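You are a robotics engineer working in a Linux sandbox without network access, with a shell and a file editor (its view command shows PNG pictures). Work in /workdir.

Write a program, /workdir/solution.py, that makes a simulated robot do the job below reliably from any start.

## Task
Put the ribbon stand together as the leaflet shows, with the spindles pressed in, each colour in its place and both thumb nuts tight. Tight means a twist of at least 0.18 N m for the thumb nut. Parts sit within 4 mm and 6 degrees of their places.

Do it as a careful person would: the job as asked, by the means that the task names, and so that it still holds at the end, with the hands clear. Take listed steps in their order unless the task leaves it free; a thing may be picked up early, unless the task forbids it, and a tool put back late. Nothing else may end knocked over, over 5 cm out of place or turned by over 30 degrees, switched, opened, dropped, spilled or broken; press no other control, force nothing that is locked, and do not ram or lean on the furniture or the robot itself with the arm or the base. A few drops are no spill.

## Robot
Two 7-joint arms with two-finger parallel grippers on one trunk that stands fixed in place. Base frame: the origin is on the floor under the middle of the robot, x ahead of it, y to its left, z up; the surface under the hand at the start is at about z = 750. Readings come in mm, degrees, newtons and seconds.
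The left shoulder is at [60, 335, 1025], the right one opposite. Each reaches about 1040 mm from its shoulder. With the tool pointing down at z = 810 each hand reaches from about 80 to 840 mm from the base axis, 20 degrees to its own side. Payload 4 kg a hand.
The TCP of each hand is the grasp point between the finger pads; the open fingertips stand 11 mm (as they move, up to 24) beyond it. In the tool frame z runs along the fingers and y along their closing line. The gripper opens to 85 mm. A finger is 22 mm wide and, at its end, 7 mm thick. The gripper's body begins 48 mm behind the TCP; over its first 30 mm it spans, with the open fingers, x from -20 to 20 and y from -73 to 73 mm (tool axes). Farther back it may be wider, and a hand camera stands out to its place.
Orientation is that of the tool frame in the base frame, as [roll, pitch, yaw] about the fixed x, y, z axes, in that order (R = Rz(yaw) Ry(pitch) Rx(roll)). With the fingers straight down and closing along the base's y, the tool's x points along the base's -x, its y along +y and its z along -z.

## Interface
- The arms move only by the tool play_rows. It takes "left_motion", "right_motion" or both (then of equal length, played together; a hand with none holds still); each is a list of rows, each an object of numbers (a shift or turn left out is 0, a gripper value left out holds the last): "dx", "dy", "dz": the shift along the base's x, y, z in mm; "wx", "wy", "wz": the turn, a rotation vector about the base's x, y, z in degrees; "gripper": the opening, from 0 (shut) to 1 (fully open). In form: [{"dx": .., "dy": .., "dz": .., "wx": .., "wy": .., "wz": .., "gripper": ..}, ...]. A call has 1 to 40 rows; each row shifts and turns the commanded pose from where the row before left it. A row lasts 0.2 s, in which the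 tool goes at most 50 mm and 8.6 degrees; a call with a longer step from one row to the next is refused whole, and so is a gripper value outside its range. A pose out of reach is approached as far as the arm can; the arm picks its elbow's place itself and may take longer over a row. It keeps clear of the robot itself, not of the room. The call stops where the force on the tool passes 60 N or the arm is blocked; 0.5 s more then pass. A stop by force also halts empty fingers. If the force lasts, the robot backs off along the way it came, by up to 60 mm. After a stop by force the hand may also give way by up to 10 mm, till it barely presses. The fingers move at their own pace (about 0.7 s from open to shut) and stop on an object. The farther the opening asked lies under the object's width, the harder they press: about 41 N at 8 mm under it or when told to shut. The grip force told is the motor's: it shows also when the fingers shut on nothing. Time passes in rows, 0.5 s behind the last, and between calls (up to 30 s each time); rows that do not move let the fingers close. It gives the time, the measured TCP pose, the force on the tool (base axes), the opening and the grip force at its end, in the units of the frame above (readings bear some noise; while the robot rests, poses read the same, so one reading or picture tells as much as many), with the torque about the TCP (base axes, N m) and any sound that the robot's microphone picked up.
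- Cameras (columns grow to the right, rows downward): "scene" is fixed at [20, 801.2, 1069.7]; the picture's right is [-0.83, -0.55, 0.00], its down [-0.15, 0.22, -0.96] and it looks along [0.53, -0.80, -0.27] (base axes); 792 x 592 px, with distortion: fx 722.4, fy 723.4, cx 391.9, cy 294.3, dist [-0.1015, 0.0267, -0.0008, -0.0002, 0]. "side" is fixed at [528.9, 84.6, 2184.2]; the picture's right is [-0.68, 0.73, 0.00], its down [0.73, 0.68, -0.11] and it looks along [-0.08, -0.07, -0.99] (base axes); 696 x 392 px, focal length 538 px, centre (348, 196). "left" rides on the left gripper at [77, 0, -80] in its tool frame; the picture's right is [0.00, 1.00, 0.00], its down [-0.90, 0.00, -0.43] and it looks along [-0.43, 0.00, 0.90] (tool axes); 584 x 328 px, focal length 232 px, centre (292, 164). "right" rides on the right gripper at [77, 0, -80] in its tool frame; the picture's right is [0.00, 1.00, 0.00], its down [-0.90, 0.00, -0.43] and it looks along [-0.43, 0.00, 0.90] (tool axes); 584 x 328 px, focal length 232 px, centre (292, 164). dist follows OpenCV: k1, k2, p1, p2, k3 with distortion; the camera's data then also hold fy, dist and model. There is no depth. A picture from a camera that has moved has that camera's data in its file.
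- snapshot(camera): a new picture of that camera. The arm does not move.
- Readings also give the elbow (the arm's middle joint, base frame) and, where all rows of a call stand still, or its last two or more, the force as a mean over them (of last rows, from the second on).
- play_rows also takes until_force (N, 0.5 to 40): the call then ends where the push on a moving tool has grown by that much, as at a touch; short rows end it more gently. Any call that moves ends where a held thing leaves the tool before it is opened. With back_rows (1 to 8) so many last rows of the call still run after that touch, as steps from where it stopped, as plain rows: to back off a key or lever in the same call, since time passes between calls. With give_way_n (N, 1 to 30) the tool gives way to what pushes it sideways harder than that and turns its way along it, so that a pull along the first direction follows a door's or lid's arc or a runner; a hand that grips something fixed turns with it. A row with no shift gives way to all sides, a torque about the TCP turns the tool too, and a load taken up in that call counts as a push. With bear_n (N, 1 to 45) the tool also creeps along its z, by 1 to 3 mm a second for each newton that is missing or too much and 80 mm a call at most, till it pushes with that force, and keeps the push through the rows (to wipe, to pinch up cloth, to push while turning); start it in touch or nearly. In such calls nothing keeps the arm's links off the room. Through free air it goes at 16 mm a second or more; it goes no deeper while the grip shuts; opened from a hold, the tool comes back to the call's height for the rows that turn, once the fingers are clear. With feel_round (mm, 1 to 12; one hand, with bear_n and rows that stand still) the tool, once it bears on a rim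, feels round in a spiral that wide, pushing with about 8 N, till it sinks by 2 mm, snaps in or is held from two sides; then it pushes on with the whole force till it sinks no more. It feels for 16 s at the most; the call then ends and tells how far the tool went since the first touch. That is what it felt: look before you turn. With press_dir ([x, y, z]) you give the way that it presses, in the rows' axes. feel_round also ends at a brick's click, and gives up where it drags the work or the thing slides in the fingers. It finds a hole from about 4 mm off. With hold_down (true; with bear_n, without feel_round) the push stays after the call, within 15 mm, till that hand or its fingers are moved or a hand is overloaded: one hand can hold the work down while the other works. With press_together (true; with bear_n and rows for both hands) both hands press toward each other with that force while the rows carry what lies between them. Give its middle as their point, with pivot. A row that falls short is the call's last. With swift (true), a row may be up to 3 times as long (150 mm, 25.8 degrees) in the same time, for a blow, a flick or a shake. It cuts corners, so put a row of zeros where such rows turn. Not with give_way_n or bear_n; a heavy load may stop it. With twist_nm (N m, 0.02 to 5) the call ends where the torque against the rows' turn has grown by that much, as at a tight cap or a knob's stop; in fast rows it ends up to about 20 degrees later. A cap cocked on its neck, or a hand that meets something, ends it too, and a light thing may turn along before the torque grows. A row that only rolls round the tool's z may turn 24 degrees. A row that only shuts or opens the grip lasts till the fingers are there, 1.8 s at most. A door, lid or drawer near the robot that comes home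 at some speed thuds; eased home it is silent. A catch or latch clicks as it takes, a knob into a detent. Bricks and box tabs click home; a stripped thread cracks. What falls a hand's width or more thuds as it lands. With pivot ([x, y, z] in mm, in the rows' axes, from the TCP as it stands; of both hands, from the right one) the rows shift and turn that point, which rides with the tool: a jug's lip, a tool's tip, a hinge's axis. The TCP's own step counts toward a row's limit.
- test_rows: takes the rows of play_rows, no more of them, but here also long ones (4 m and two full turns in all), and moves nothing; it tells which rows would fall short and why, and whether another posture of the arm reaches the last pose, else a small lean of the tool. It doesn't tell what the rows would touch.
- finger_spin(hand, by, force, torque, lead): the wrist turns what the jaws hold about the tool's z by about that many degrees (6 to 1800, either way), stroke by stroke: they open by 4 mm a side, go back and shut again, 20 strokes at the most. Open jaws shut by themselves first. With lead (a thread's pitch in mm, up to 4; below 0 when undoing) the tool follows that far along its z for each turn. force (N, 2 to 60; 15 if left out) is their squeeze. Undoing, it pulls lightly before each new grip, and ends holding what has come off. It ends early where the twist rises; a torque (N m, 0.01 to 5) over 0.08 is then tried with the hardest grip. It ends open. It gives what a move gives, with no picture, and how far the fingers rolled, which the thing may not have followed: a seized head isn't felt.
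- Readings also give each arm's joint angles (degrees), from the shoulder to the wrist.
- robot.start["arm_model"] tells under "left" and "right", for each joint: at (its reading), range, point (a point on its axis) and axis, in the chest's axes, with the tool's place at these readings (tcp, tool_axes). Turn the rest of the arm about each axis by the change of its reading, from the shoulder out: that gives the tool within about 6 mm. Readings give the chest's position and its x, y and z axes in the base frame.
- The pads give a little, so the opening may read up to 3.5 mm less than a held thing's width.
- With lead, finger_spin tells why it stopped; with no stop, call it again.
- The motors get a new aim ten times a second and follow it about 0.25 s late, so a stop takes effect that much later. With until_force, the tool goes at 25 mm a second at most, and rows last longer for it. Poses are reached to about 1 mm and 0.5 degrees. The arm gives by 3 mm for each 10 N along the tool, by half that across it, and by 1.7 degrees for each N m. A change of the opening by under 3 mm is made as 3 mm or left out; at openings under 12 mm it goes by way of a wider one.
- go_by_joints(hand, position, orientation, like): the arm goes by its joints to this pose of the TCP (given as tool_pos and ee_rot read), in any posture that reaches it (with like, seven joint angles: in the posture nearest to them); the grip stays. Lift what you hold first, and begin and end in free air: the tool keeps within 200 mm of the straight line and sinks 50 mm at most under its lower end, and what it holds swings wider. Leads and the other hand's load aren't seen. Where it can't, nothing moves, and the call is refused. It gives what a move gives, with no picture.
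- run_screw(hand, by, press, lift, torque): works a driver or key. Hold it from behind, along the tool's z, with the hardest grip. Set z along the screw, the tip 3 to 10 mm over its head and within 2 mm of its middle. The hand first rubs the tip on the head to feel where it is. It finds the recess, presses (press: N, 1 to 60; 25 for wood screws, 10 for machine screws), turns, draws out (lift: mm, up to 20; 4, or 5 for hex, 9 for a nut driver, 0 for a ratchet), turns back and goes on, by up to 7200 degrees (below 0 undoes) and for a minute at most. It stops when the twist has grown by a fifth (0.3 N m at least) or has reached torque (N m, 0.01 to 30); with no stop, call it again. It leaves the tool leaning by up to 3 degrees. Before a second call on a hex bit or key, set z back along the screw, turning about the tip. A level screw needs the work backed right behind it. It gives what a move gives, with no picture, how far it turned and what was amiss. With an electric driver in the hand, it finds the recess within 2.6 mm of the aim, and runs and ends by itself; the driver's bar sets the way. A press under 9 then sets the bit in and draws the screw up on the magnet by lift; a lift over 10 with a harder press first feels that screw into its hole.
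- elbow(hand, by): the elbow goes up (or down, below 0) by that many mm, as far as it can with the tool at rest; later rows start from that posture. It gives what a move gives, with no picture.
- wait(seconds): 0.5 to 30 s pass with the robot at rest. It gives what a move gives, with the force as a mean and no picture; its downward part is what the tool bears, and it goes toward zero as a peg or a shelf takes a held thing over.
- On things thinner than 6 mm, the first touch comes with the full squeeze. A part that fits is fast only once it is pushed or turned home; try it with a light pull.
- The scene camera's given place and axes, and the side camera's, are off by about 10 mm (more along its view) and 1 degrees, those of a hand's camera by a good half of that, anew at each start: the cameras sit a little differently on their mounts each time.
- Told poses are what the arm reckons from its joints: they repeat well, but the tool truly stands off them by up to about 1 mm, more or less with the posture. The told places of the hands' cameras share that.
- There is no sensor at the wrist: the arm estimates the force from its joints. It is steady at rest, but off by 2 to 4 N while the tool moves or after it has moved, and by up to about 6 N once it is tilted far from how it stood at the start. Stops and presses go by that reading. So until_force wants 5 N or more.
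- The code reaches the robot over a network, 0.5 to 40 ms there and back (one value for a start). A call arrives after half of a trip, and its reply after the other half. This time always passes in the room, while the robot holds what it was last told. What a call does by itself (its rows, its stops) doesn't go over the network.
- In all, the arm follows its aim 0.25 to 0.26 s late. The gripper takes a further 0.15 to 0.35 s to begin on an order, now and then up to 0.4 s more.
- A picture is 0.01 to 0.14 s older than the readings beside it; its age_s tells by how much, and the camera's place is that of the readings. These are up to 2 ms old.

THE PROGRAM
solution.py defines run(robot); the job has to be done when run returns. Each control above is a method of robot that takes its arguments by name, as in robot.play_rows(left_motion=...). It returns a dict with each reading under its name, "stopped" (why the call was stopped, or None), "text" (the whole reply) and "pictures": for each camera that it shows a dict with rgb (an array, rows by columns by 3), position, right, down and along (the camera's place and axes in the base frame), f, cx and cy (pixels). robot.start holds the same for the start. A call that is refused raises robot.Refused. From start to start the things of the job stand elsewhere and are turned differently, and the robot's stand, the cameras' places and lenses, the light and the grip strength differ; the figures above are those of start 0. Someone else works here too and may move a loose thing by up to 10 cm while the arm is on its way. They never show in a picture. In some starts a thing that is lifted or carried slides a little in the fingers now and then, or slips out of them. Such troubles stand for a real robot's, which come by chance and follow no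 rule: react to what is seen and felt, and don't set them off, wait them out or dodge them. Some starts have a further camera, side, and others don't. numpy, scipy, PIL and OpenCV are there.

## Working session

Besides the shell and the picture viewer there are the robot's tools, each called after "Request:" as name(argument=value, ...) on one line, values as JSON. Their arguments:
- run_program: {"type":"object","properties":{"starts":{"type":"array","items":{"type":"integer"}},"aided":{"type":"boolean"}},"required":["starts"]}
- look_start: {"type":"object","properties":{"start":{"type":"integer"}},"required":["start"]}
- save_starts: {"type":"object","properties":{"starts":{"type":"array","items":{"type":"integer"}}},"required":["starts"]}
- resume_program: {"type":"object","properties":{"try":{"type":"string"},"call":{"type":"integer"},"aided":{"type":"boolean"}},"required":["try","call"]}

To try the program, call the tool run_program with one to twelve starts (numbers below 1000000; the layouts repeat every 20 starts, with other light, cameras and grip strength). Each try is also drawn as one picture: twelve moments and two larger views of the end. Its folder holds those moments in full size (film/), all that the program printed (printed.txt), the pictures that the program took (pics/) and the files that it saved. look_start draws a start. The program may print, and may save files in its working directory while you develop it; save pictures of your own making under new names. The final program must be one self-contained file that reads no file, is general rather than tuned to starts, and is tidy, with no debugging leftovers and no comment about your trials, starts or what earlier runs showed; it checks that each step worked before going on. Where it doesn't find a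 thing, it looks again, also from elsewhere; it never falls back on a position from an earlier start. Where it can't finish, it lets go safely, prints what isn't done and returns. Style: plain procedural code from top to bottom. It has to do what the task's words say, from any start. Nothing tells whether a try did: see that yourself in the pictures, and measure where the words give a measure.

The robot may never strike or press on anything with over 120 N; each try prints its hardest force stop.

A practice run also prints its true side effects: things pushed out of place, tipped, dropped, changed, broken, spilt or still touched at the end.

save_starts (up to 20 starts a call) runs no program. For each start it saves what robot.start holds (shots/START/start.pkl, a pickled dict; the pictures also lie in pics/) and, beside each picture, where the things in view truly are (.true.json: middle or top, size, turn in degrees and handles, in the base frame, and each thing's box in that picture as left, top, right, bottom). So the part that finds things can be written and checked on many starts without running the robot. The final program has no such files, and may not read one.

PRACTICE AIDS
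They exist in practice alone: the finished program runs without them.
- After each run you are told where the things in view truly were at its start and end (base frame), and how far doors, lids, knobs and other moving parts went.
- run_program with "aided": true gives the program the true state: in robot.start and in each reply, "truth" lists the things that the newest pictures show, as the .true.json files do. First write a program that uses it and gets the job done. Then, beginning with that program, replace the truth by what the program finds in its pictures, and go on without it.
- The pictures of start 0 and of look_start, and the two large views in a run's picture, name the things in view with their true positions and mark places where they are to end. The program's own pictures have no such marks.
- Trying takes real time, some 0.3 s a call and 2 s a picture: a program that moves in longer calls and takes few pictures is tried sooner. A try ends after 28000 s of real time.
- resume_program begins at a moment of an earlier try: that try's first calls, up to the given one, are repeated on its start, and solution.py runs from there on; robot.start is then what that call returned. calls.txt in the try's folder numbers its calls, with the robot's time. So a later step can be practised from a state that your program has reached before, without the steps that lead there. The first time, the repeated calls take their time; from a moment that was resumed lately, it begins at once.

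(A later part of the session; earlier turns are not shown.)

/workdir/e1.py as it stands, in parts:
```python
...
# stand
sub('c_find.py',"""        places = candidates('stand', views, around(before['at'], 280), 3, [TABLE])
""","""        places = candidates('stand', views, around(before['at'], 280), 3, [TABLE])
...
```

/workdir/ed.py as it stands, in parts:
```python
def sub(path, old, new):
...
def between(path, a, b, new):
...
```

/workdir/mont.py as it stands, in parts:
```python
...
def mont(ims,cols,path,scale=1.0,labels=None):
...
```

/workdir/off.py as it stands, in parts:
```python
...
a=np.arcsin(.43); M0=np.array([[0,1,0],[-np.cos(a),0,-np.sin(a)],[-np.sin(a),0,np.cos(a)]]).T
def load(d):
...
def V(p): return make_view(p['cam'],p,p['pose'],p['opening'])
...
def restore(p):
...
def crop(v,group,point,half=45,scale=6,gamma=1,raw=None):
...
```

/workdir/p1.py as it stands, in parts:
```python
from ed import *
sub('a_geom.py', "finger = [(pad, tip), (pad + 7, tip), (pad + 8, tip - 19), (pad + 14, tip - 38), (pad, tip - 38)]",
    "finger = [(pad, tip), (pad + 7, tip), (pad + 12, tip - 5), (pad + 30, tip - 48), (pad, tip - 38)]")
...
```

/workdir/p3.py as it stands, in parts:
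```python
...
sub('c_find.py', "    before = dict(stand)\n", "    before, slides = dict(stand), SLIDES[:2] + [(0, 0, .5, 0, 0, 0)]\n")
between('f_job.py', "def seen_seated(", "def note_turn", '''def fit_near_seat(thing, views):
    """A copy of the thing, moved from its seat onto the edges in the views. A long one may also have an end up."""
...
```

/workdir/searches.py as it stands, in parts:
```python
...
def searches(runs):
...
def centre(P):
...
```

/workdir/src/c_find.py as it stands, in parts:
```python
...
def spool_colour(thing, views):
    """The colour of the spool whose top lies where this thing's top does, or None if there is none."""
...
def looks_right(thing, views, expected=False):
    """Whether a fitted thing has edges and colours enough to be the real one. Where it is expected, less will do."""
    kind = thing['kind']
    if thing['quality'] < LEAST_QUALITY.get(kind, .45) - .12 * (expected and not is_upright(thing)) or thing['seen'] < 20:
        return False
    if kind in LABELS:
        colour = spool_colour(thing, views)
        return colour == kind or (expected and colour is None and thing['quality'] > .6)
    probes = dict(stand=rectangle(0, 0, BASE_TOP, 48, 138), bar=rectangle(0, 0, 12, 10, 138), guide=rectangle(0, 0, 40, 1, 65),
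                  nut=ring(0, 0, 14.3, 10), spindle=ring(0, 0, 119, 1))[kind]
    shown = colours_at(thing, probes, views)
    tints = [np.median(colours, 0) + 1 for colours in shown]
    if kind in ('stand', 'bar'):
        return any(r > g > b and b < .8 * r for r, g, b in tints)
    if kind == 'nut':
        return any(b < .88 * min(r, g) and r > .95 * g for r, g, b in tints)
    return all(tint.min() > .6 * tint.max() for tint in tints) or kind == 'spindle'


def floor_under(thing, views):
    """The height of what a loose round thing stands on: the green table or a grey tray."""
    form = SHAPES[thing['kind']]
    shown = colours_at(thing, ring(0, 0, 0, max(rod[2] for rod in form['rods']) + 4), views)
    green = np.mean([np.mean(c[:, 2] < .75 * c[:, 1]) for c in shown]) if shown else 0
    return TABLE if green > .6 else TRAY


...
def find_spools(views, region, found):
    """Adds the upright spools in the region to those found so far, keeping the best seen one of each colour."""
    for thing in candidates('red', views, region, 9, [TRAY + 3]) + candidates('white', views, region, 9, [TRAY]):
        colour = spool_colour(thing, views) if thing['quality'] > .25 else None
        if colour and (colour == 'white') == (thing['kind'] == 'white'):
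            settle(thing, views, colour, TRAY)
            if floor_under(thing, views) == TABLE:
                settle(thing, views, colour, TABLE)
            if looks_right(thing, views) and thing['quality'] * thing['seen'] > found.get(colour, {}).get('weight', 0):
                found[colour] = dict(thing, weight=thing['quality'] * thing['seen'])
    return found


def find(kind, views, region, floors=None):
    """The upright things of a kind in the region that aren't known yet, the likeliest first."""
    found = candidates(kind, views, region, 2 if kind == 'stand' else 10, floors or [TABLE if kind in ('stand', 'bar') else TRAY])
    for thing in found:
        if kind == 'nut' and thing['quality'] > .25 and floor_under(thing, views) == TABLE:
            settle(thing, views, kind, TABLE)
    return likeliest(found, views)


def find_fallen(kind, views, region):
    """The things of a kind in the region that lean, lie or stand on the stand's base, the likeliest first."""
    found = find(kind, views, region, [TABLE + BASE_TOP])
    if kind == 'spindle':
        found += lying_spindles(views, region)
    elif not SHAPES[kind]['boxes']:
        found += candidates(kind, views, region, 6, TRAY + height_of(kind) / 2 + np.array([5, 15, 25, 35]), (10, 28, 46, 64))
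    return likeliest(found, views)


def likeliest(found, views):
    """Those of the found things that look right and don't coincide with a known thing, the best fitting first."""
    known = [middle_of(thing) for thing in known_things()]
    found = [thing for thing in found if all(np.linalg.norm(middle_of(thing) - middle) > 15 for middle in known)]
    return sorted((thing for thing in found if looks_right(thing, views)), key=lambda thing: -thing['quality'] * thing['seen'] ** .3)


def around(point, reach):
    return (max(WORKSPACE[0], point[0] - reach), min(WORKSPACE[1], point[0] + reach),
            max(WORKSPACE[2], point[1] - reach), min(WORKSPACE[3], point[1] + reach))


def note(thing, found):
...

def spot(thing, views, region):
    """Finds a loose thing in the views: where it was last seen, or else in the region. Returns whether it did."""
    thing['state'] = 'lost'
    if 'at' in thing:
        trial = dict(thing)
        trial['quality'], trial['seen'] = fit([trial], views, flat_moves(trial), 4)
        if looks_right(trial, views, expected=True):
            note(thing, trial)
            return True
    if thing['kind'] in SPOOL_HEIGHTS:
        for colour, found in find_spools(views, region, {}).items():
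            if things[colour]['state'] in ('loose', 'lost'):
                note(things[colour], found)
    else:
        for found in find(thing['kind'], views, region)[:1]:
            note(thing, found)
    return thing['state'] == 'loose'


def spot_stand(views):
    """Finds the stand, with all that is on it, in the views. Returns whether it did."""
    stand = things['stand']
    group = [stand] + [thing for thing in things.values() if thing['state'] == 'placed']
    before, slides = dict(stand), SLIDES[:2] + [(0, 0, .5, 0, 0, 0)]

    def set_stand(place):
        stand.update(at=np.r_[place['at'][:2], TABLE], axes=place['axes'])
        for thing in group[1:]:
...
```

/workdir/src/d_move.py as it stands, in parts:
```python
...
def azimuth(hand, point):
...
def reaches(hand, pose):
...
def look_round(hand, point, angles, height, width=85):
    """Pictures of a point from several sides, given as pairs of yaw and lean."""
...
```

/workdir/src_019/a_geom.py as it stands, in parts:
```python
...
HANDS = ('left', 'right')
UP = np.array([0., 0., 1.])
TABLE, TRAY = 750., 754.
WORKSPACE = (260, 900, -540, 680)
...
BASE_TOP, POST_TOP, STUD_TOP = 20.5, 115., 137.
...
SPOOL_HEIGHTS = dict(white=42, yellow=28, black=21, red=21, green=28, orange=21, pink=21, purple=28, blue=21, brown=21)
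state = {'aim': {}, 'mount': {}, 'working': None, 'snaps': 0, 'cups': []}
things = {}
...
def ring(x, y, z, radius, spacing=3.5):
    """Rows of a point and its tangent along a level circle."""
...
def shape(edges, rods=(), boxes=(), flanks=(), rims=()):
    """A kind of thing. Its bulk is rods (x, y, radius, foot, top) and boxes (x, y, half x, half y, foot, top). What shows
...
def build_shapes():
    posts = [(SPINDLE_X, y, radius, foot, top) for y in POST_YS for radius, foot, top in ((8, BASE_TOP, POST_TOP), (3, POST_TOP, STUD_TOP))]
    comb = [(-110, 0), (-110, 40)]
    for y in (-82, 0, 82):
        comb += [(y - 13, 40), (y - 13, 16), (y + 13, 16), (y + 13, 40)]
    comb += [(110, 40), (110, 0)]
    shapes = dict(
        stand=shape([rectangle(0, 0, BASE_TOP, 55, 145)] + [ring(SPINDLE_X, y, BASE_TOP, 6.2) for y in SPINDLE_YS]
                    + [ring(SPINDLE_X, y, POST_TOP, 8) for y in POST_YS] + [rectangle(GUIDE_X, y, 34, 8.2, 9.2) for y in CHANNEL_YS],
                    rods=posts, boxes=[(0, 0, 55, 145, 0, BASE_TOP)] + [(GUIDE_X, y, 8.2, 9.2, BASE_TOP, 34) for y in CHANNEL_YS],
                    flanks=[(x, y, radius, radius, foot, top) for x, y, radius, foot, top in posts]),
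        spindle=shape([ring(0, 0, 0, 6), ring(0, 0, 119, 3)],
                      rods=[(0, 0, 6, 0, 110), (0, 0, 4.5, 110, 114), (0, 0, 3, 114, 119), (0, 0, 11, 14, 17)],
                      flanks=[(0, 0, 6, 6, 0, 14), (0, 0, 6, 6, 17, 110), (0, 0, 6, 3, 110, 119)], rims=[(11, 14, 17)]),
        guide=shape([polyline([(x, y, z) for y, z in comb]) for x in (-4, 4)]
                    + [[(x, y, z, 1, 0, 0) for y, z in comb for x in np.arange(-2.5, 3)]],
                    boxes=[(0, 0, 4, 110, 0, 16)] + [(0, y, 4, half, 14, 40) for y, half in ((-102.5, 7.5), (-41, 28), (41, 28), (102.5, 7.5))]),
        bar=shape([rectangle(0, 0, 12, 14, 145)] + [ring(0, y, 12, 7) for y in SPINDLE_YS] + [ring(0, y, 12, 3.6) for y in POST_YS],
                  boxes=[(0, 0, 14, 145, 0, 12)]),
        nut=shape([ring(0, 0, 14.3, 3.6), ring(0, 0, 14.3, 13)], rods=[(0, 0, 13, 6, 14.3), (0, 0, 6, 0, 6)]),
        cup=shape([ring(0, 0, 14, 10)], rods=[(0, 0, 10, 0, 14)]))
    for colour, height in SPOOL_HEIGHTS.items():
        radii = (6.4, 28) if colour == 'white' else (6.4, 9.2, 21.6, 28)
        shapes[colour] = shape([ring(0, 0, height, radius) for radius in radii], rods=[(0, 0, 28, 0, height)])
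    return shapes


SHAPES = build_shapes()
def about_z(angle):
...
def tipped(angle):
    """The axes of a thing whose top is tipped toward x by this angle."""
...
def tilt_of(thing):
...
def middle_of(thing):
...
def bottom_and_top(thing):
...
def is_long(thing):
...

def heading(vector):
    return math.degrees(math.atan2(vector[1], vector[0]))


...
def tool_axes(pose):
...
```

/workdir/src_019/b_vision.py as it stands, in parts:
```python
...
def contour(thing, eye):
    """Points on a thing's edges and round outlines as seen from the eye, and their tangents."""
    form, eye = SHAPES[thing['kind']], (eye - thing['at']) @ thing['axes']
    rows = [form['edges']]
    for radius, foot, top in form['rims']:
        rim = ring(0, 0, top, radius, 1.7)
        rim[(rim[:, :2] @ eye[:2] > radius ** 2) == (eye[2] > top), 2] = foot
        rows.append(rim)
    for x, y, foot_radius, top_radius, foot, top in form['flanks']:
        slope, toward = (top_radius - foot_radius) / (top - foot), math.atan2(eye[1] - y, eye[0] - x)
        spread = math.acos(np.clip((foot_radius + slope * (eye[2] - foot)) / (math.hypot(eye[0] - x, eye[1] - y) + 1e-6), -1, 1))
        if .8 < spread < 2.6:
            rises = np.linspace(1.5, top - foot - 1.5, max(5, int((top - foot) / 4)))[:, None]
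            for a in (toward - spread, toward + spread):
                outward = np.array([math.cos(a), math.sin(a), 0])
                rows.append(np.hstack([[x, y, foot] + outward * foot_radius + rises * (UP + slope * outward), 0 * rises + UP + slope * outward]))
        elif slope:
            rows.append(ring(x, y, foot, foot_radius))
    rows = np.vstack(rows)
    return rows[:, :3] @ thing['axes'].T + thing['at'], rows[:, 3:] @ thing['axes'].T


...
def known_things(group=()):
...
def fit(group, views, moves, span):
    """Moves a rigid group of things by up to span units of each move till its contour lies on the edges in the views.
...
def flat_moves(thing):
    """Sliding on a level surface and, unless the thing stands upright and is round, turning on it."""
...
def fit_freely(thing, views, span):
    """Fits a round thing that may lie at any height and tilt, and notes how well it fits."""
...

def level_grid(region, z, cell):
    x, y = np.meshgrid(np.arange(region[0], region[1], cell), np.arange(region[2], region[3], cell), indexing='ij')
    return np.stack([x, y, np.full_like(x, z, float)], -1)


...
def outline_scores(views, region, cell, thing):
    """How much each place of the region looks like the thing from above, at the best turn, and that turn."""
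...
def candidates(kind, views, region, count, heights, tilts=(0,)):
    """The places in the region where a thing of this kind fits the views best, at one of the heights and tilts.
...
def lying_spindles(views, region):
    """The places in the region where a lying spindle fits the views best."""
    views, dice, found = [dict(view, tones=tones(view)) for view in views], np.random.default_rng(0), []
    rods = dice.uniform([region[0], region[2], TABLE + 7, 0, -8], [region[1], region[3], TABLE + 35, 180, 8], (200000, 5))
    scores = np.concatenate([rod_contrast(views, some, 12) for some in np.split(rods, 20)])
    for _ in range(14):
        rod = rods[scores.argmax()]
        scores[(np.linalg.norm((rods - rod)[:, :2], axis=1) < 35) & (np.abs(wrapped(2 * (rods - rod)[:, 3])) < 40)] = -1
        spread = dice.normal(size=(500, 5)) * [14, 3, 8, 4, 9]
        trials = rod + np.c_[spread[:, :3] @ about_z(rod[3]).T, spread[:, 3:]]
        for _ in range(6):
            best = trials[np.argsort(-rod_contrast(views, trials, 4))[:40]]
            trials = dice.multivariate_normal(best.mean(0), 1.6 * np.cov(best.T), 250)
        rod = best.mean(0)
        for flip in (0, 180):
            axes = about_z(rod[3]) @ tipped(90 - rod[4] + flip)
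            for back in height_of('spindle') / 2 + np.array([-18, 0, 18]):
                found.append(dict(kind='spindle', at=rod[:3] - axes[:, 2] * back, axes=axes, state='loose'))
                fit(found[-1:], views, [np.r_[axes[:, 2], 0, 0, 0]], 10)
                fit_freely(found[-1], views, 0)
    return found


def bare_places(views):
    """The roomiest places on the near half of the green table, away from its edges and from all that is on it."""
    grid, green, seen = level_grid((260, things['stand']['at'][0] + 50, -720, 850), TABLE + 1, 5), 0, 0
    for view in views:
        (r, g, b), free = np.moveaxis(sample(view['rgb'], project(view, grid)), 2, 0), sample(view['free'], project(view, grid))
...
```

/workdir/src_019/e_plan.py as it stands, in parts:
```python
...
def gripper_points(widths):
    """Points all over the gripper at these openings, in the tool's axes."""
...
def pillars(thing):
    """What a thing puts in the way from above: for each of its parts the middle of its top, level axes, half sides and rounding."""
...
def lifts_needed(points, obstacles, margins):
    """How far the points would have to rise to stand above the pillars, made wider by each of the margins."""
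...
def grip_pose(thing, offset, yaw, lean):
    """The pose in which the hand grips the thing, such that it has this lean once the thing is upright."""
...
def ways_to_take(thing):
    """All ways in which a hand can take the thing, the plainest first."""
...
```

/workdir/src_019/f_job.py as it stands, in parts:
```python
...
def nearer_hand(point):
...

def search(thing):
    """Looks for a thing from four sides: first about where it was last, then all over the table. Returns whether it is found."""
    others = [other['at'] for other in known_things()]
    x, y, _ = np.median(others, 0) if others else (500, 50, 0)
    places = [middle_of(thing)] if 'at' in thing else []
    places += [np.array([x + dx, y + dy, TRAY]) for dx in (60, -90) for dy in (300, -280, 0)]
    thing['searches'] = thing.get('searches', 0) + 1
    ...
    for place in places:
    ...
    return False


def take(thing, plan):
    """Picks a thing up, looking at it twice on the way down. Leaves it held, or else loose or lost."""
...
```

View /workdir/v/a.png

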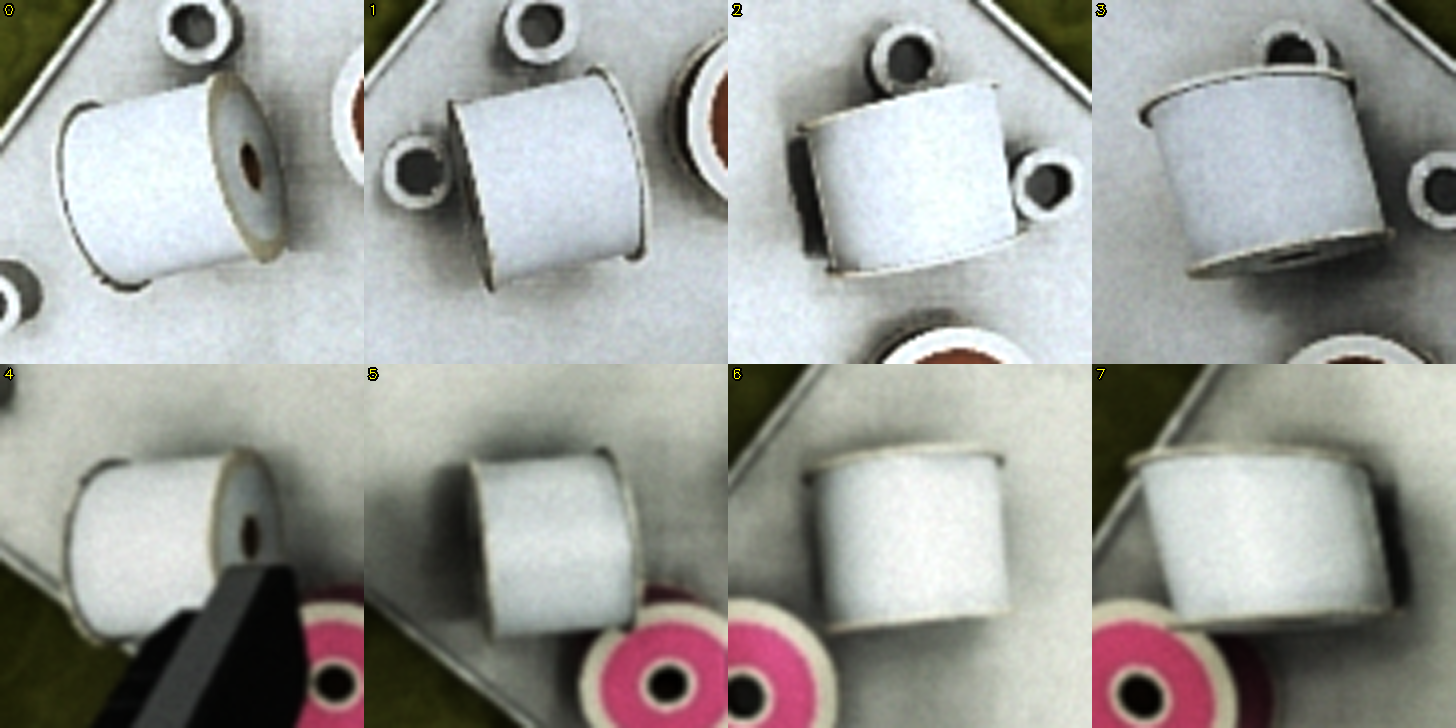

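```bash
cd /workdir && cat > e2.py <<'E'
from ed import *
sub('a_geom.py',"""rods=[(0, 0, 28, 0, height)])
""","""rods=[(0, 0, 28, 0, height)])
        shapes[colour]['lying'] = shape([ring(0, 0, z, radius) for z in (0, height) for radius in (6.4, 28)],
                                        flanks=[(0, 0, 26, 26, 2, height - 2)])
""")
sub('a_geom.py',"""def heading(vector):""","""def is_lying(thing):
    return tilt_of(thing) > 75


def heading(vector):""")
sub('b_vision.py',"""    rows = [form['edges']]
""","""    form = form.get('lying', form) if is_lying(thing) else form
    rows = [form['edges']]
""")
sub('c_find.py',"""        colour = spool_colour(thing, views)
        return colour == kind or (expected and colour is None and thing['quality'] > .6)
""","""        colour = spool_colour(thing, views)
        return colour == kind or is_lying(thing) or (expected and colour is None and thing['quality'] > .6)
""")
sub('c_find.py',"""(10, 28, 46, 64))
""","""(10, 28, 46, 64))
        found += candidates(kind, views, region, 4, [TRAY + 26], [90]) if kind in SPOOL_HEIGHTS else []
""")
sub('b_vision.py',"""            trials = dice.multivariate_normal(best.mean(0), 1.6 * np.cov(best.T), 250)
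""","""            trials = dice.multivariate_normal(best.mean(0), 1.6 * np.cov(best.T), 250)
            trials[:, 2] = np.maximum(trials[:, 2], TABLE + 5 + .8 * np.abs(trials[:, 4]))
""")
between('c_find.py','def likeliest','def around','''def weight(found):
    return found['quality'] * found['seen'] ** .3


def likeliest(found, views):
    """Those of the found things that look right and lie neither in a known thing nor in the table, the best fitting first."""
    known = [middle_of(thing) for thing in known_things()]
    found = [thing for thing in found if all(np.linalg.norm((middle_of(thing) - middle) * [1, 1, .6]) > 15 for middle in known)]
    return sorted((thing for thing in found if bottom_and_top(thing)[0] > TABLE - 7 and looks_right(thing, views)), key=weight, reverse=True)


''')
sub('c_find.py',"""thing['quality'] * thing['seen'] > found.get(colour, {}).get('weight', 0):
                found[colour] = dict(thing, weight=thing['quality'] * thing['seen'])
""","""(colour not in found or weight(thing) > weight(found[colour])):
                found[colour] = thing
""")
E
python e2.py && ./build.sh && cat > t83.py <<'E'
from searches import *
import sys
for tag,name,P,T,k in searches(['runs/019_start'+r for r in sys.argv[2:]]):
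    if sys.argv[1] not in name: continue
    if tag[:2] in('85','94') and int(tag[3:])>24: continue
    restore(P[0]); things[name]['state']='lost'; vs=[V(p) for p in P]; c=centre(P); reg=around(c,170)
    if name=='white' and int(tag[3:])>125: continue
    known=[middle_of(t) for t in known_things()]
    T=[t for t in T if min(np.linalg.norm(m-t['centre']) for m in known)>12]
    f=lambda x:f"q{x['quality']:.2f} n{x['seen']} t{tilt_of(x):.0f} z{bottom_and_top(x)[0]:.0f} e{min([np.linalg.norm(middle_of(x)-t['centre']) for t in T],default=999):.0f}"
    t0=time.time(); found=find_fallen(things[name]['kind'],vs,reg)
    u=[]
    for x in found:
        if all(np.linalg.norm(middle_of(x)-middle_of(y))>6 for y in u): u.append(x)
    print(tag,f'{time.time()-t0:.0f}s',c.round()[:2],[(t['centre'],t['tilt']) for t in T],' | '.join(f(x) for x in u[:3]))
    sys.stdout.flush()
E
(python t83.py spindle 80 82 85 87 88 93 94 > /tmp/a.txt 2>&1 & python t83.py white 80 82 87 93 99 > /tmp/b.txt 2>&1; wait); cat /tmp/a.txt /tmp/b.txt
```

```text
80#18 11s [532. 107.] [([532.0, 108.0, 830.0], 0)] q0.71 n377 t0 z770 e0
80#31 11s [531. 257.] [([500.0, 329.0, 763.0], 93)] q0.51 n442 t94 z753 e1
80#36 11s [538.  91.] [([500.0, 329.0, 763.0], 93)] 
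80#40 12s [522. 300.] [([500.0, 329.0, 763.0], 93)] q0.48 n472 t104 z752 e8
80#45 11s [536.  94.] [([500.0, 329.0, 763.0], 93)] 
80#49 12s [522. 300.] [([500.0, 329.0, 763.0], 93)] 
80#53 11s [535.  89.] [([500.0, 329.0, 763.0], 93)] 
80#66 12s [720. 187.] [([500.0, 329.0, 763.0], 93)] q0.47 n479 t87 z756 e356
80#70 12s [522. 300.] [([500.0, 329.0, 763.0], 93)] q0.55 n450 t96 z753 e1
82#17 12s [533. 132.] [([581.0, 124.0, 773.0], 109)] q0.59 n481 t110 z750 e1
82#23 12s [583. 121.] [([590.0, 120.0, 771.0], 106)] q0.58 n475 t107 z750 e0
82#36 11s [531. 298.] [([503.0, 367.0, 763.0], 93)] q0.61 n449 t93 z753 e1 | q0.45 n382 t90 z752 e27
82#49 11s [530. 246.] [([530.0, 245.0, 813.0], 0)] 
85#22 11s [530.  80.] [([518.0, 109.0, 777.0], 90)] q0.61 n441 t90 z766 e1
87#22 11s [634.  82.] [([625.0, 112.0, 777.0], 90)] q0.50 n430 t89 z766 e1
87#37 11s [631. 250.] [([608.0, 325.0, 763.0], 93)] 
87#45 10s [585. 531.] [([584.0, 531.0, 759.0], 93)] 
87#56 11s [630. 291.] [([627.0, 354.0, 774.0], 90)] 
88#14 11s [633. 244.] [([566.0, 288.0, 764.0], 94)] q0.59 n444 t94 z753 e1 | q0.48 n375 t95 z750 e17
93#23 12s [646. 230.] [([711.0, 163.0, 759.0], 93)] q0.48 n473 t94 z749 e2
93#34 13s [624. 369.] [([624.0, 369.0, 813.0], 0)] 
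94#14 11s [685. 176.] [([743.0, 113.0, 768.0], 109)] q0.57 n468 t108 z746 e1
94#19 12s [796. 340.] [([743.0, 113.0, 768.0], 109)] q0.55 n387 t85 z744 e154 | q0.55 n376 t84 z743 e150
94#23 12s [769. 206.] [([743.0, 113.0, 768.0], 109)] q0.61 n467 t109 z745 e1 | q0.46 n378 t101 z757 e133 | q0.46 n376 t98 z751 e137
80#83 20s [498. 294.] [([503.0, 329.0, 782.0], 90)] q0.51 n278 t89 z743 e108 | q0.45 n292 t89 z756 e94 | q0.45 n247 t89 z750 e118
80#87 20s [522. 300.] [([503.0, 329.0, 782.0], 90)] q0.45 n342 t91 z754 e73 | q0.45 n342 t91 z750 e81 | q0.45 n315 t92 z752 e98
80#92 21s [456. 306.] [([503.0, 329.0, 782.0], 90)] q0.66 n122 t69 z744 e137 | q0.49 n241 t99 z748 e92 | q0.47 n234 t82 z751 e84
80#96 20s [523. 300.] [([503.0, 329.0, 782.0], 90)] q0.44 n310 t92 z746 e106 | q0.41 n303 t91 z752 e79 | q0.37 n293 t90 z753 e120
80#100 20s [ 522. -279.] [([503.0, 329.0, 782.0], 90)] q0.47 n293 t88 z753 e719 | q0.47 n288 t88 z750 e731 | q0.42 n231 t88 z759 e756
80#104 21s [522.   1.] [([503.0, 329.0, 782.0], 90)] q0.38 n245 t87 z745 e240 | q0.36 n167 t93 z758 e453
80#108 20s [455. 292.] [([503.0, 329.0, 782.0], 90)] q0.49 n247 t103 z746 e110 | q0.48 n240 t100 z749 e96 | q0.42 n239 t90 z757 e129
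80#112 20s [ 452. -266.] [([503.0, 329.0, 782.0], 90)] q0.49 n239 t96 z748 e716 | q0.36 n266 t90 z757 e734 | q0.38 n215 t83 z756 e678
80#116 17s [372.   0.] [([503.0, 329.0, 782.0], 90)] q0.39 n339 t91 z753 e321 | q0.38 n325 t91 z753 e280
80#121 19s [429. 307.] [([503.0, 329.0, 782.0], 90)] q0.41 n179 t100 z751 e108
80#125 19s [522. 300.] [([503.0, 329.0, 782.0], 90)] q0.48 n340 t88 z748 e78 | q0.48 n326 t89 z754 e88 | q0.44 n340 t88 z750 e74
82#60 22s [509. 327.] [([505.0, 311.0, 788.0], 41)] q0.79 n264 t40 z754 e0 | q0.48 n302 t92 z755 e138 | q0.49 n278 t92 z753 e158
87#69 21s [578. 295.] [([544.0, 392.0, 782.0], 90)] q0.40 n341 t88 z750 e164 | q0.44 n226 t89 z758 e138 | q0.42 n264 t89 z757 e137
87#73 20s [613. 300.] [([544.0, 392.0, 782.0], 90)] q0.43 n341 t86 z749 e142 | q0.41 n308 t95 z754 e140 | q0.38 n292 t95 z752 e140
87#81 19s [486. 210.] [([544.0, 392.0, 782.0], 90)] q0.35 n264 t95 z750 e136
87#85 18s [614. 300.] [([544.0, 392.0, 782.0], 90)] q0.65 n93 t63 z748 e113 | q0.63 n97 t63 z746 e99 | q0.40 n311 t90 z746 e138
87#89 19s [ 614. -280.] [([544.0, 392.0, 782.0], 90)] q0.58 n235 t95 z744 e776 | q0.53 n255 t89 z761 e827 | q0.36 n170 t0 z770 e806
87#93 20s [614.  -0.] [([544.0, 392.0, 782.0], 90)] q0.43 n247 t93 z746 e426 | q0.38 n257 t93 z745 e393
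87#97 21s [492. 297.] [([544.0, 392.0, 782.0], 90)] q0.35 n343 t92 z758 e160 | q0.38 n267 t86 z754 e117
87#101 22s [ 486. -277.] [([544.0, 392.0, 782.0], 90)] q0.45 n210 t91 z749 e517 | q0.43 n232 t88 z744 e518
87#105 22s [464.  -0.] [([544.0, 392.0, 782.0], 90)] 
93#45 21s [630. 266.] [([663.0, 268.0, 783.0], 36)] q0.81 n264 t36 z749 e1 | q0.47 n342 t90 z752 e88 | q0.45 n258 t88 z750 e147
99#45 21s [606. 385.] [([601.0, 390.0, 787.0], 26)] q0.78 n264 t26 z756 e1 | q0.54 n191 t93 z749 e161 | q0.52 n218 t84 z749 e145
```

```bash
cd /workdir && cat > t84.py <<'E'
from searches import *
ims=[]
for tag,name,P,T,k in searches(['runs/019_start80','runs/019_start87']):
    if tag not in('80#83','87#69','80#87','87#73'): continue
    restore(P[0]); things[name]['state']='lost'; vs=[V(p) for p in P]; c=np.array(T[0]['centre'])
    R=[]
    for turn in range(0,180,15):
        ax=about_z(turn)@tipped(90); x=dict(kind='white',at=c-ax[:,2]*21,axes=ax,state='loose')
        x['quality'],x['seen']=fit([x],vs,flat_moves(x),4); R.append(x)
    x=max(R,key=weight); print(tag,x['quality'],x['seen'],middle_of(x)-c,heading(x['axes'][:,2]))
    fit_freely(x,vs,0); print('   ',x['quality'],x['seen'],middle_of(x)-c,tilt_of(x))
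    if tag in('80#83','87#69'): ims+=[crop(v,[x],c,45,4,2) for v in vs]
    reg=around(c,170); m=dict(kind='white',at=(TRAY+28)*UP-tipped(90)[:,2]*21,axes=tipped(90),state='loose')
    sc,tu=outline_scores(vs,reg,1.5,m); i,j=int((c[0]-reg[0])/1.5),int((c[1]-reg[2])/1.5)
    print('   score true',sc[i-2:i+3,j-2:j+3].max(),'max',sc.max(),'share above',(sc>sc[i-2:i+3,j-2:j+3].max()).sum())
mont(ims,4,'v/a.png')
E
python t84.py
```

```text
80#83 0.6508974638111166 298 [0.25 0.06 0.  ] 52.58453285602539
    0.7182438999740592 298 [ 0.18  0.56 -2.15] 89.87664338893714
   score true 0.27237662786169897 max 0.48829356326332574 share above 2170
80#87 0.6566528776356854 311 [0.22 0.12 0.  ] 52.40533668139086
    0.698900443591518 312 [ 0.11  0.19 -1.6 ] 90.28832507920652
   score true 0.2755692880364913 max 0.47302854513820214 share above 1796
87#69 0.609492752503582 299 [-0.02  0.24  0.  ] 45.82518440929757
    0.6140679151953933 299 [ 0.03  0.34 -0.28] 89.56721465278149
   score true 0.4212849291065071 max 0.507230831097953 share above 111
87#73 0.6735735548583054 265 [-0.06 -0.21  0.  ] 46.85697120867153
    0.7078283311261329 258 [-0.13 -0.27  0.31] 90.68219137383024
   score true 0.4249351598039458 max 0.5041054351420342 share above 156
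```

View /workdir/v/a.png

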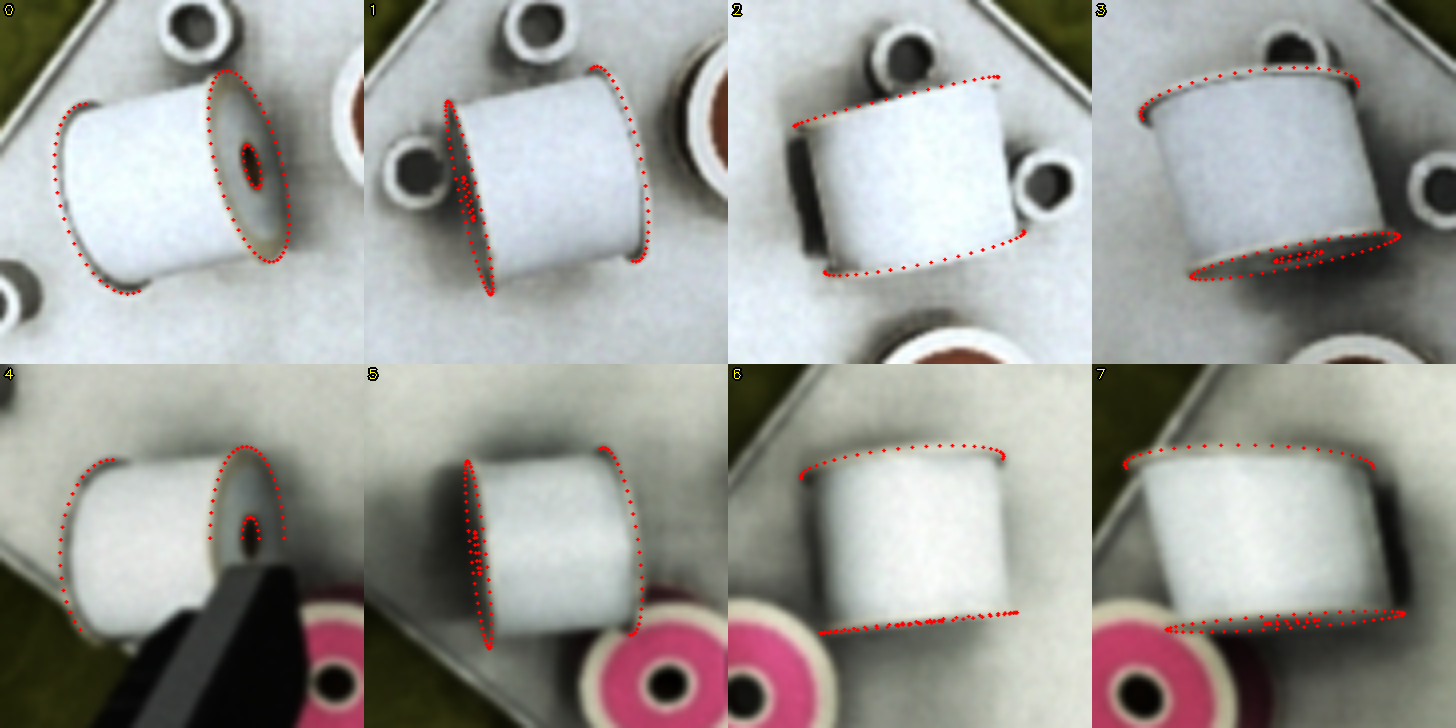

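```bash
cd /workdir && cat > e3.py <<'E'
from ed import *
sub('a_geom.py',"""                                        flanks=[(0, 0, 26, 26, 2, height - 2)])""","""                                        rods=[(0, 0, 26, 0, height)], flanks=[(0, 0, 26, 26, 2, height - 2)])""")
sub('a_geom.py',"""def heading(vector):""","""def looks_of(thing):
    \"\"\"The shape by which a thing shows, as it stands or lies.\"\"\"
    form = SHAPES[thing['kind']]
    return form.get('lying', form) if is_lying(thing) else form


def heading(vector):""")
sub('b_vision.py',"""    form, eye = SHAPES[thing['kind']], (eye - thing['at']) @ thing['axes']
    form = form.get('lying', form) if is_lying(thing) else form
""","""    form, eye = looks_of(thing), (eye - thing['at']) @ thing['axes']
""")
sub('b_vision.py',"""        form = SHAPES[thing['kind']]
        start, rays""","""        form = looks_of(thing)
        start, rays""")
sub('b_vision.py',"""            trials[:, 2] = np.maximum(trials[:, 2], TABLE + 5 + .8 * np.abs(trials[:, 4]))
""","")
sub('b_vision.py',"""                fit_freely(found[-1], views, 0)
    return found
""","""                fit_freely(found[-1], views, 0)
    for rough, floor in itertools.product(sorted(found, key=weight)[-8:], (TABLE, TRAY, TRAY + 7, TABLE + BASE_TOP - 5)):
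        axes = about_z(heading(rough['axes'][:, 2])) @ tipped(93)  # Its shadow may have drawn the fit off: lay it flat.
        found.append(dict(rough, at=np.r_[rough['at'][:2], floor + 12], axes=axes))
        fit(found[-1:], views, flat_moves(found[-1]), 8)
        fit_freely(found[-1], views, 2)
    return found
""")
sub('c_find.py',"""def weight(found):
    return found['quality'] * found['seen'] ** .3


""","")
sub('b_vision.py',"""def level_grid(""","""def weight(found):
    \"\"\"How much speaks for a fitted thing.\"\"\"
    return found['quality'] * found['seen'] ** .3


def level_grid(""")
sub('c_find.py',"candidates(kind, views, region, 4, [TRAY + 26], [90])","candidates(kind, views, region, 20, [TRAY + 27], [90])")
E
python e3.py && ./build.sh && python t84.py && sed -i 's/int(tag\[3:\])>125/int(tag[3:])>100/' t83.py && (python t83.py spindle 80 82 85 87 88 93 94 > /tmp/a.txt 2>&1 & python t83.py white 80 82 87 93 99 > /tmp/b.txt 2>&1; wait); cat /tmp/a.txt /tmp/b.txt
```

```text
80#83 0.6450420585005591 389 [-0.03  0.22  0.  ] 52.284382166166466
    0.6900391854745036 389 [ 0.14  0.51 -1.96] 89.96512752674975
   score true 0.29178802088687295 max 0.3887176513671875 share above 206
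80#87 0.6470389182178307 402 [0.03 0.26 0.  ] 52.45586358157974
    0.6730790529486501 406 [ 0.04  0.32 -1.27] 90.05761146971284
   score true 0.3124169801410876 max 0.3807362205103824 share above 90
87#69 0.5949864981194576 377 [0.14 0.11 0.  ] 45.66833647866636
    0.6126676172713569 378 [ 0.13  0.41 -0.82] 89.56984592532439
   score true 0.43171884637129937 max 0.43171884637129937 share above 0
87#73 0.6625166053455055 341 [-0.06 -0.18  0.  ] 46.789922835810124
    0.6867139594774211 337 [-0.17 -0.23 -0.09] 90.66213447793938
   score true 0.4293852153577303 max 0.4293852153577303 share above 0
80#18 20s [532. 107.] [([532.0, 108.0, 830.0], 0)] q0.71 n377 t0 z770 e0 | q0.49 n241 t90 z760 e209 | q0.47 n236 t89 z763 e202
80#31 21s [531. 257.] [([500.0, 329.0, 763.0], 93)] q0.66 n407 t93 z753 e1 | q0.47 n403 t90 z763 e11 | q0.46 n378 t91 z752 e12
80#36 21s [538.  91.] [([500.0, 329.0, 763.0], 93)] q0.54 n321 t92 z756 e4
80#40 22s [522. 300.] [([500.0, 329.0, 763.0], 93)] q0.63 n450 t93 z753 e1 | q0.48 n432 t89 z750 e158
80#45 21s [536.  94.] [([500.0, 329.0, 763.0], 93)] q0.63 n343 t94 z751 e3 | q0.51 n362 t98 z751 e6
80#49 21s [522. 300.] [([500.0, 329.0, 763.0], 93)] q0.63 n439 t93 z753 e1 | q0.48 n439 t93 z762 e9 | q0.47 n441 t87 z759 e13
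80#53 25s [535.  89.] [([500.0, 329.0, 763.0], 93)] q0.53 n364 t93 z752 e2 | q0.47 n371 t92 z757 e5
80#66 25s [720. 187.] [([500.0, 329.0, 763.0], 93)] q0.50 n480 t90 z745 e359 | q0.49 n468 t91 z746 e349 | q0.48 n479 t86 z755 e356
80#70 26s [522. 300.] [([500.0, 329.0, 763.0], 93)] q0.64 n450 t93 z753 e1 | q0.47 n440 t90 z751 e155 | q0.46 n425 t92 z751 e146
82#17 26s [533. 132.] [([581.0, 124.0, 773.0], 109)] q0.59 n482 t110 z750 e1 | q0.46 n193 t93 z748 e17
82#23 26s [583. 121.] [([590.0, 120.0, 771.0], 106)] q0.58 n475 t108 z750 e0 | q0.53 n299 t98 z747 e11
82#36 26s [531. 298.] [([503.0, 367.0, 763.0], 93)] q0.61 n449 t93 z754 e1 | q0.47 n443 t89 z753 e9 | q0.46 n408 t90 z753 e19
82#49 25s [530. 246.] [([530.0, 245.0, 813.0], 0)] 
85#22 26s [530.  80.] [([518.0, 109.0, 777.0], 90)] q0.61 n441 t90 z766 e1 | q0.51 n209 t93 z760 e8 | q0.46 n225 t72 z751 e12
87#22 24s [634.  82.] [([625.0, 112.0, 777.0], 90)] q0.48 n430 t90 z766 e1 | q0.49 n181 t92 z755 e13
87#37 26s [631. 250.] [([608.0, 325.0, 763.0], 93)] q0.52 n451 t94 z753 e1
87#45 26s [585. 531.] [([584.0, 531.0, 759.0], 93)] 
87#56 25s [630. 291.] [([627.0, 354.0, 774.0], 90)] q0.61 n474 t90 z761 e2
88#14 23s [633. 244.] [([566.0, 288.0, 764.0], 94)] q0.59 n444 t94 z753 e1 | q0.46 n452 t94 z763 e10 | q0.47 n375 t95 z750 e17
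93#23 23s [646. 230.] [([711.0, 163.0, 759.0], 93)] q0.48 n473 t94 z748 e2
93#34 23s [624. 369.] [([624.0, 369.0, 813.0], 0)] 
94#14 22s [685. 176.] [([743.0, 113.0, 768.0], 109)] q0.58 n468 t109 z745 e1
94#19 22s [796. 340.] [([743.0, 113.0, 768.0], 109)] q0.57 n385 t92 z748 e154 | q0.52 n415 t90 z745 e150 | q0.49 n382 t95 z754 e152
94#23 22s [769. 206.] [([743.0, 113.0, 768.0], 109)] q0.62 n467 t109 z745 e1 | q0.46 n463 t95 z753 e152 | q0.46 n374 t99 z755 e135
80#83 25s [498. 294.] [([503.0, 329.0, 782.0], 90)] q0.69 n389 t90 z752 e2 | q0.47 n364 t87 z759 e151 | q0.39 n394 t88 z750 e76
80#87 24s [522. 300.] [([503.0, 329.0, 782.0], 90)] q0.69 n390 t91 z752 e1 | q0.48 n364 t87 z750 e174 | q0.52 n219 t90 z755 e162
80#92 25s [456. 306.] [([503.0, 329.0, 782.0], 90)] q0.71 n413 t90 z753 e1 | q0.58 n268 t103 z752 e73 | q0.66 n122 t69 z744 e137
80#96 24s [523. 300.] [([503.0, 329.0, 782.0], 90)] q0.68 n434 t90 z753 e1 | q0.48 n412 t96 z743 e75 | q0.47 n415 t95 z748 e85
80#100 24s [ 522. -279.] [([503.0, 329.0, 782.0], 90)] q0.43 n422 t86 z750 e489 | q0.43 n371 t88 z753 e719 | q0.41 n395 t91 z755 e675
82#60 29s [509. 327.] [([505.0, 311.0, 788.0], 41)] q0.79 n264 t40 z754 e0 | q0.41 n428 t92 z756 e87 | q0.42 n378 t91 z754 e136
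87#69 29s [578. 295.] [([544.0, 392.0, 782.0], 90)] q0.61 n378 t90 z753 e1 | q0.37 n339 t84 z751 e231 | q0.38 n278 t89 z757 e138
87#73 30s [613. 300.] [([544.0, 392.0, 782.0], 90)] q0.68 n330 t91 z754 e0 | q0.43 n393 t88 z746 e179 | q0.42 n429 t92 z753 e135
87#81 30s [486. 210.] [([544.0, 392.0, 782.0], 90)] q0.43 n374 t95 z753 e336 | q0.41 n379 t94 z756 e231 | q0.38 n413 t90 z748 e293
87#85 30s [614. 300.] [([544.0, 392.0, 782.0], 90)] q0.61 n369 t91 z753 e1 | q0.65 n93 t63 z748 e113 | q0.63 n97 t63 z746 e99
87#89 29s [ 614. -280.] [([544.0, 392.0, 782.0], 90)] q0.52 n323 t92 z757 e755 | q0.51 n340 t84 z752 e807 | q0.48 n315 t89 z762 e829
87#93 30s [614.  -0.] [([544.0, 392.0, 782.0], 90)] q0.36 n237 t84 z748 e518
87#97 30s [492. 297.] [([544.0, 392.0, 782.0], 90)] q0.55 n410 t89 z752 e2 | q0.44 n299 t86 z755 e230 | q0.37 n424 t93 z751 e41
93#45 31s [630. 266.] [([663.0, 268.0, 783.0], 36)] q0.81 n264 t36 z749 e1 | q0.40 n428 t90 z752 e88 | q0.45 n241 t93 z756 e152
99#45 29s [606. 385.] [([601.0, 390.0, 787.0], 26)] q0.78 n264 t26 z756 e1 | q0.39 n374 t89 z748 e84 | q0.44 n240 t92 z755 e160
```

```bash
cd /workdir && cat > e4.py <<'E'
from ed import *
sub('c_find.py',"""        return colour == kind or is_lying(thing) or (expected and colour is None and thing['quality'] > .6)
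""","""        return colour == kind or (colour is None and thing['quality'] > (.55 - .12 * expected if is_lying(thing) else .6 if expected else 1))
""")
sub('c_find.py',"""    found = candidates(kind, views, region, 2 if kind == 'stand' else 10, floors or [TABLE if kind in ('stand', 'bar') else TRAY])
""","""    if kind in SPOOL_HEIGHTS and not floors:
        return [found for colour, found in find_spools(views, region, {}).items() if colour == kind]
    found = candidates(kind, views, region, 2 if kind == 'stand' else 10, floors or [TABLE if kind in ('stand', 'bar') else TRAY])
""")
between('c_find.py','def spot(thing','def spot_stand','''def find_again(thing, views):
    """A list with the thing as the views show it about where it was last seen, or an empty one."""
    if 'at' not in thing:
        return []
    trial = dict(thing)
    trial['quality'], trial['seen'] = fit([trial], views, flat_moves(trial), 4)
    return [trial] if looks_right(trial, views, expected=True) else []


def spot(thing, views, region):
    """Finds a loose thing in the views: where it was last seen, or else upright in the region. Returns whether it did."""
    thing['state'] = 'lost'
    for found in (find_again(thing, views) or find(thing['kind'], views, region))[:1]:
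        note(thing, found)
    return thing['state'] == 'loose'


''')
between('f_job.py','def search(thing)','def take(','''def is_clear(finds):
    best = max(finds, key=weight, default=None)
    return bool(best) and best['quality'] > .53 and best['seen'] > 120


def search(thing):
    """Looks for a thing from four sides: about where it was last, then all over the table till a find is clear.

    Returns whether it is found."""
    kind, finds, others = thing['kind'], [], [other['at'] for other in known_things()]
    x, y, _ = np.median(others, 0) if others else (500, 50, 0)
    places = [middle_of(thing)] if 'at' in thing else []
    places += [np.array([x + dx, y + dy, TRAY]) for dx in (60, -90) for dy in (300, -280, 0)]
    thing['searches'] = thing.get('searches', 0) + 1
    spread = (45, 25, 60)[(thing['searches'] - 1) % 3]
    for place in places:
        hand, place, views = nearer_hand(place), np.r_[place[:2], TRAY + 10], []
        for turn, side in ((-spread, -90), (-spread, 90), (spread, 90), (spread, -90)):
            yaw = azimuth(hand, place) + turn
            views += look_round(hand, place + side * about_z(yaw)[:, 1], [(yaw, 15)], 950)
        region = around(place, 280 if is_long(thing) else 170)
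        finds += find_again(thing, views) + find(kind, views, region)
        if not is_clear(finds) and 'at' in thing:
            finds += find_fallen(kind, views, region)
        if is_clear(finds):
            break
    if finds:
        note(thing, max(finds, key=weight))
    return bool(finds)


''')
sub('c_find.py','''    """Those of the found things that look right and lie neither in a known thing nor in the table, the best fitting first."""
    known = [middle_of(thing) for thing in known_things()]
''','''    """Those of the found things that look right, the best fitting first. None may lie in a known thing, in the table, or so
    far behind the stand that it may be a drawing on the leaflet."""
    known = [middle_of(thing) for thing in known_things()]
    found = [thing for thing in found if middle_of(thing)[0] < things['stand'].get('at', WORKSPACE[1:])[0] + 185]
''')
E
python e4.py && ./build.sh && cat > t85.py <<'E'
from searches import *
s=load('runs/019_start85'); restore(s[26]); th=things['spindle 1']; print(th['at'],th['state'],th['axes'][:,2],th['failures'])
note(th,dict(th,quality=1))
state['survey']=[V(p) for p in s[:12]]
first=[p for p in s if p['tag']=='take'][0]
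state['cups']=[dict(x,kind='cup',name='cup') for x in first['things'].values() if x['kind']=='spindle' and 'at' in x]
ways=ways_to_take(th); print(len(ways))
for w in ways[:30]: print(w['hand'],w['offset'],round(w['lean']),w['room'],w['take'][3:5],round(w['rise'],1),round(w['cost'],1))
print(bare_places(state['survey']))
E
python t85.py
```

```text
[491.95 162.47 777.12] lost [ 0.42 -0.91 -0.  ] [('left', array([532.63,  81.37, 848.25, -36.22,   0.  ,   0.  ]))]
0
[array([ 425., -525.,  750.]), array([485., 530., 750.]), array([ 505., -540.,  750.]), array([355., 515., 750.])]
```

```bash
cd /workdir && cat >> t85.py <<'E'
pts=gripper_points((12,20))
for yaw in (-65.2,114.8):
  for lean in (90,66,56,114,-90,-66,-114):
    for off in (0,27):
        pose=grip_pose(th,off,yaw,lean)
        if not -37<pose[4]<66: continue
        body=pts@tool_axes(pose).T+pose[:3]
        print(yaw,lean,off,pose.round(),[reaches(h,pose) for h in HANDS],round(bottom_and_top(th)[0]+.5-body[:,2].min(),1),[(x['name'],i,round(float(lifts_needed(body,[p],(1.2,))[0]),1)) for x in known_things()+state['cups'] if x is not th for i,p in enumerate(pillars(x)) if lifts_needed(body,[p],(1.2,))[0]>0])
E
python t85.py
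```

```text
[491.95 162.47 777.12] lost [ 0.42 -0.91 -0.  ] [('left', array([532.63,  81.37, 848.25, -36.22,   0.  ,   0.  ]))]
0
[array([ 425., -525.,  750.]), array([485., 530., 750.]), array([ 505., -540.,  750.]), array([355., 515., 750.])]
-65.2 90 0 [525.  91. 789. -65.  -0.   0.] [np.True_, np.True_] 1.9 [('stand', 0, 7.7), ('stand', 3, 3.8), ('stand', 4, 25.8)]
-65.2 90 27 [536.  66. 789. -65.  -0.   0.] [np.True_, np.True_] 2.0 [('stand', 0, 7.8), ('stand', 3, 3.8), ('stand', 4, 25.8)]
-65.2 66 0 [527.  86. 788. -65. -24.   0.] [np.True_, np.True_] 5.3 [('stand', 0, 11.1)]
-65.2 66 27 [539.  62. 788. -65. -24.   0.] [np.True_, np.True_] 5.5 [('stand', 0, 11.3)]
-65.2 56 0 [528.  85. 787. -65. -34.   0.] [np.True_, np.True_] 6.0 [('stand', 0, 11.8)]
-65.2 56 27 [539.  60. 787. -65. -34.   0.] [np.True_, np.True_] 6.1 [('stand', 0, 11.9)]
-65.2 114 0 [523.  95. 788. -65.  24.   0.] [np.True_, np.True_] 5.3 [('stand', 0, 11.1), ('stand', 3, 72.6), ('stand', 4, 93.7)]
-65.2 114 27 [534.  71. 788. -65.  24.   0.] [np.True_, np.True_] 5.4 [('stand', 0, 11.2), ('stand', 3, 25.2), ('stand', 4, 44.7)]
114.8 -90 0 [525.  91. 789. 115.   0.   0.] [np.True_, np.True_] 1.9 [('stand', 0, 7.7), ('stand', 3, 9.8), ('stand', 4, 23.8)]
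114.8 -90 27 [536.  66. 789. 115.   0.   0.] [np.True_, np.True_] 2.0 [('stand', 0, 7.8), ('stand', 3, 9.8), ('stand', 4, 31.8)]
114.8 -66 0 [527.  86. 788. 115.  24.   0.] [np.False_, np.True_] 5.3 [('stand', 0, 11.1), ('stand', 4, 10.3)]
114.8 -66 27 [539.  62. 788. 115.  24.   0.] [np.False_, np.True_] 5.5 [('stand', 0, 11.3)]
114.8 -114 0 [523.  95. 788. 115. -24.   0.] [np.True_, np.True_] 5.3 [('stand', 0, 11.1), ('stand', 3, 72.6), ('stand', 4, 93.7)]
114.8 -114 27 [534.  71. 788. 115. -24.   0.] [np.True_, np.True_] 5.4 [('stand', 0, 11.2), ('stand', 3, 33.0), ('stand', 4, 41.8)]
```

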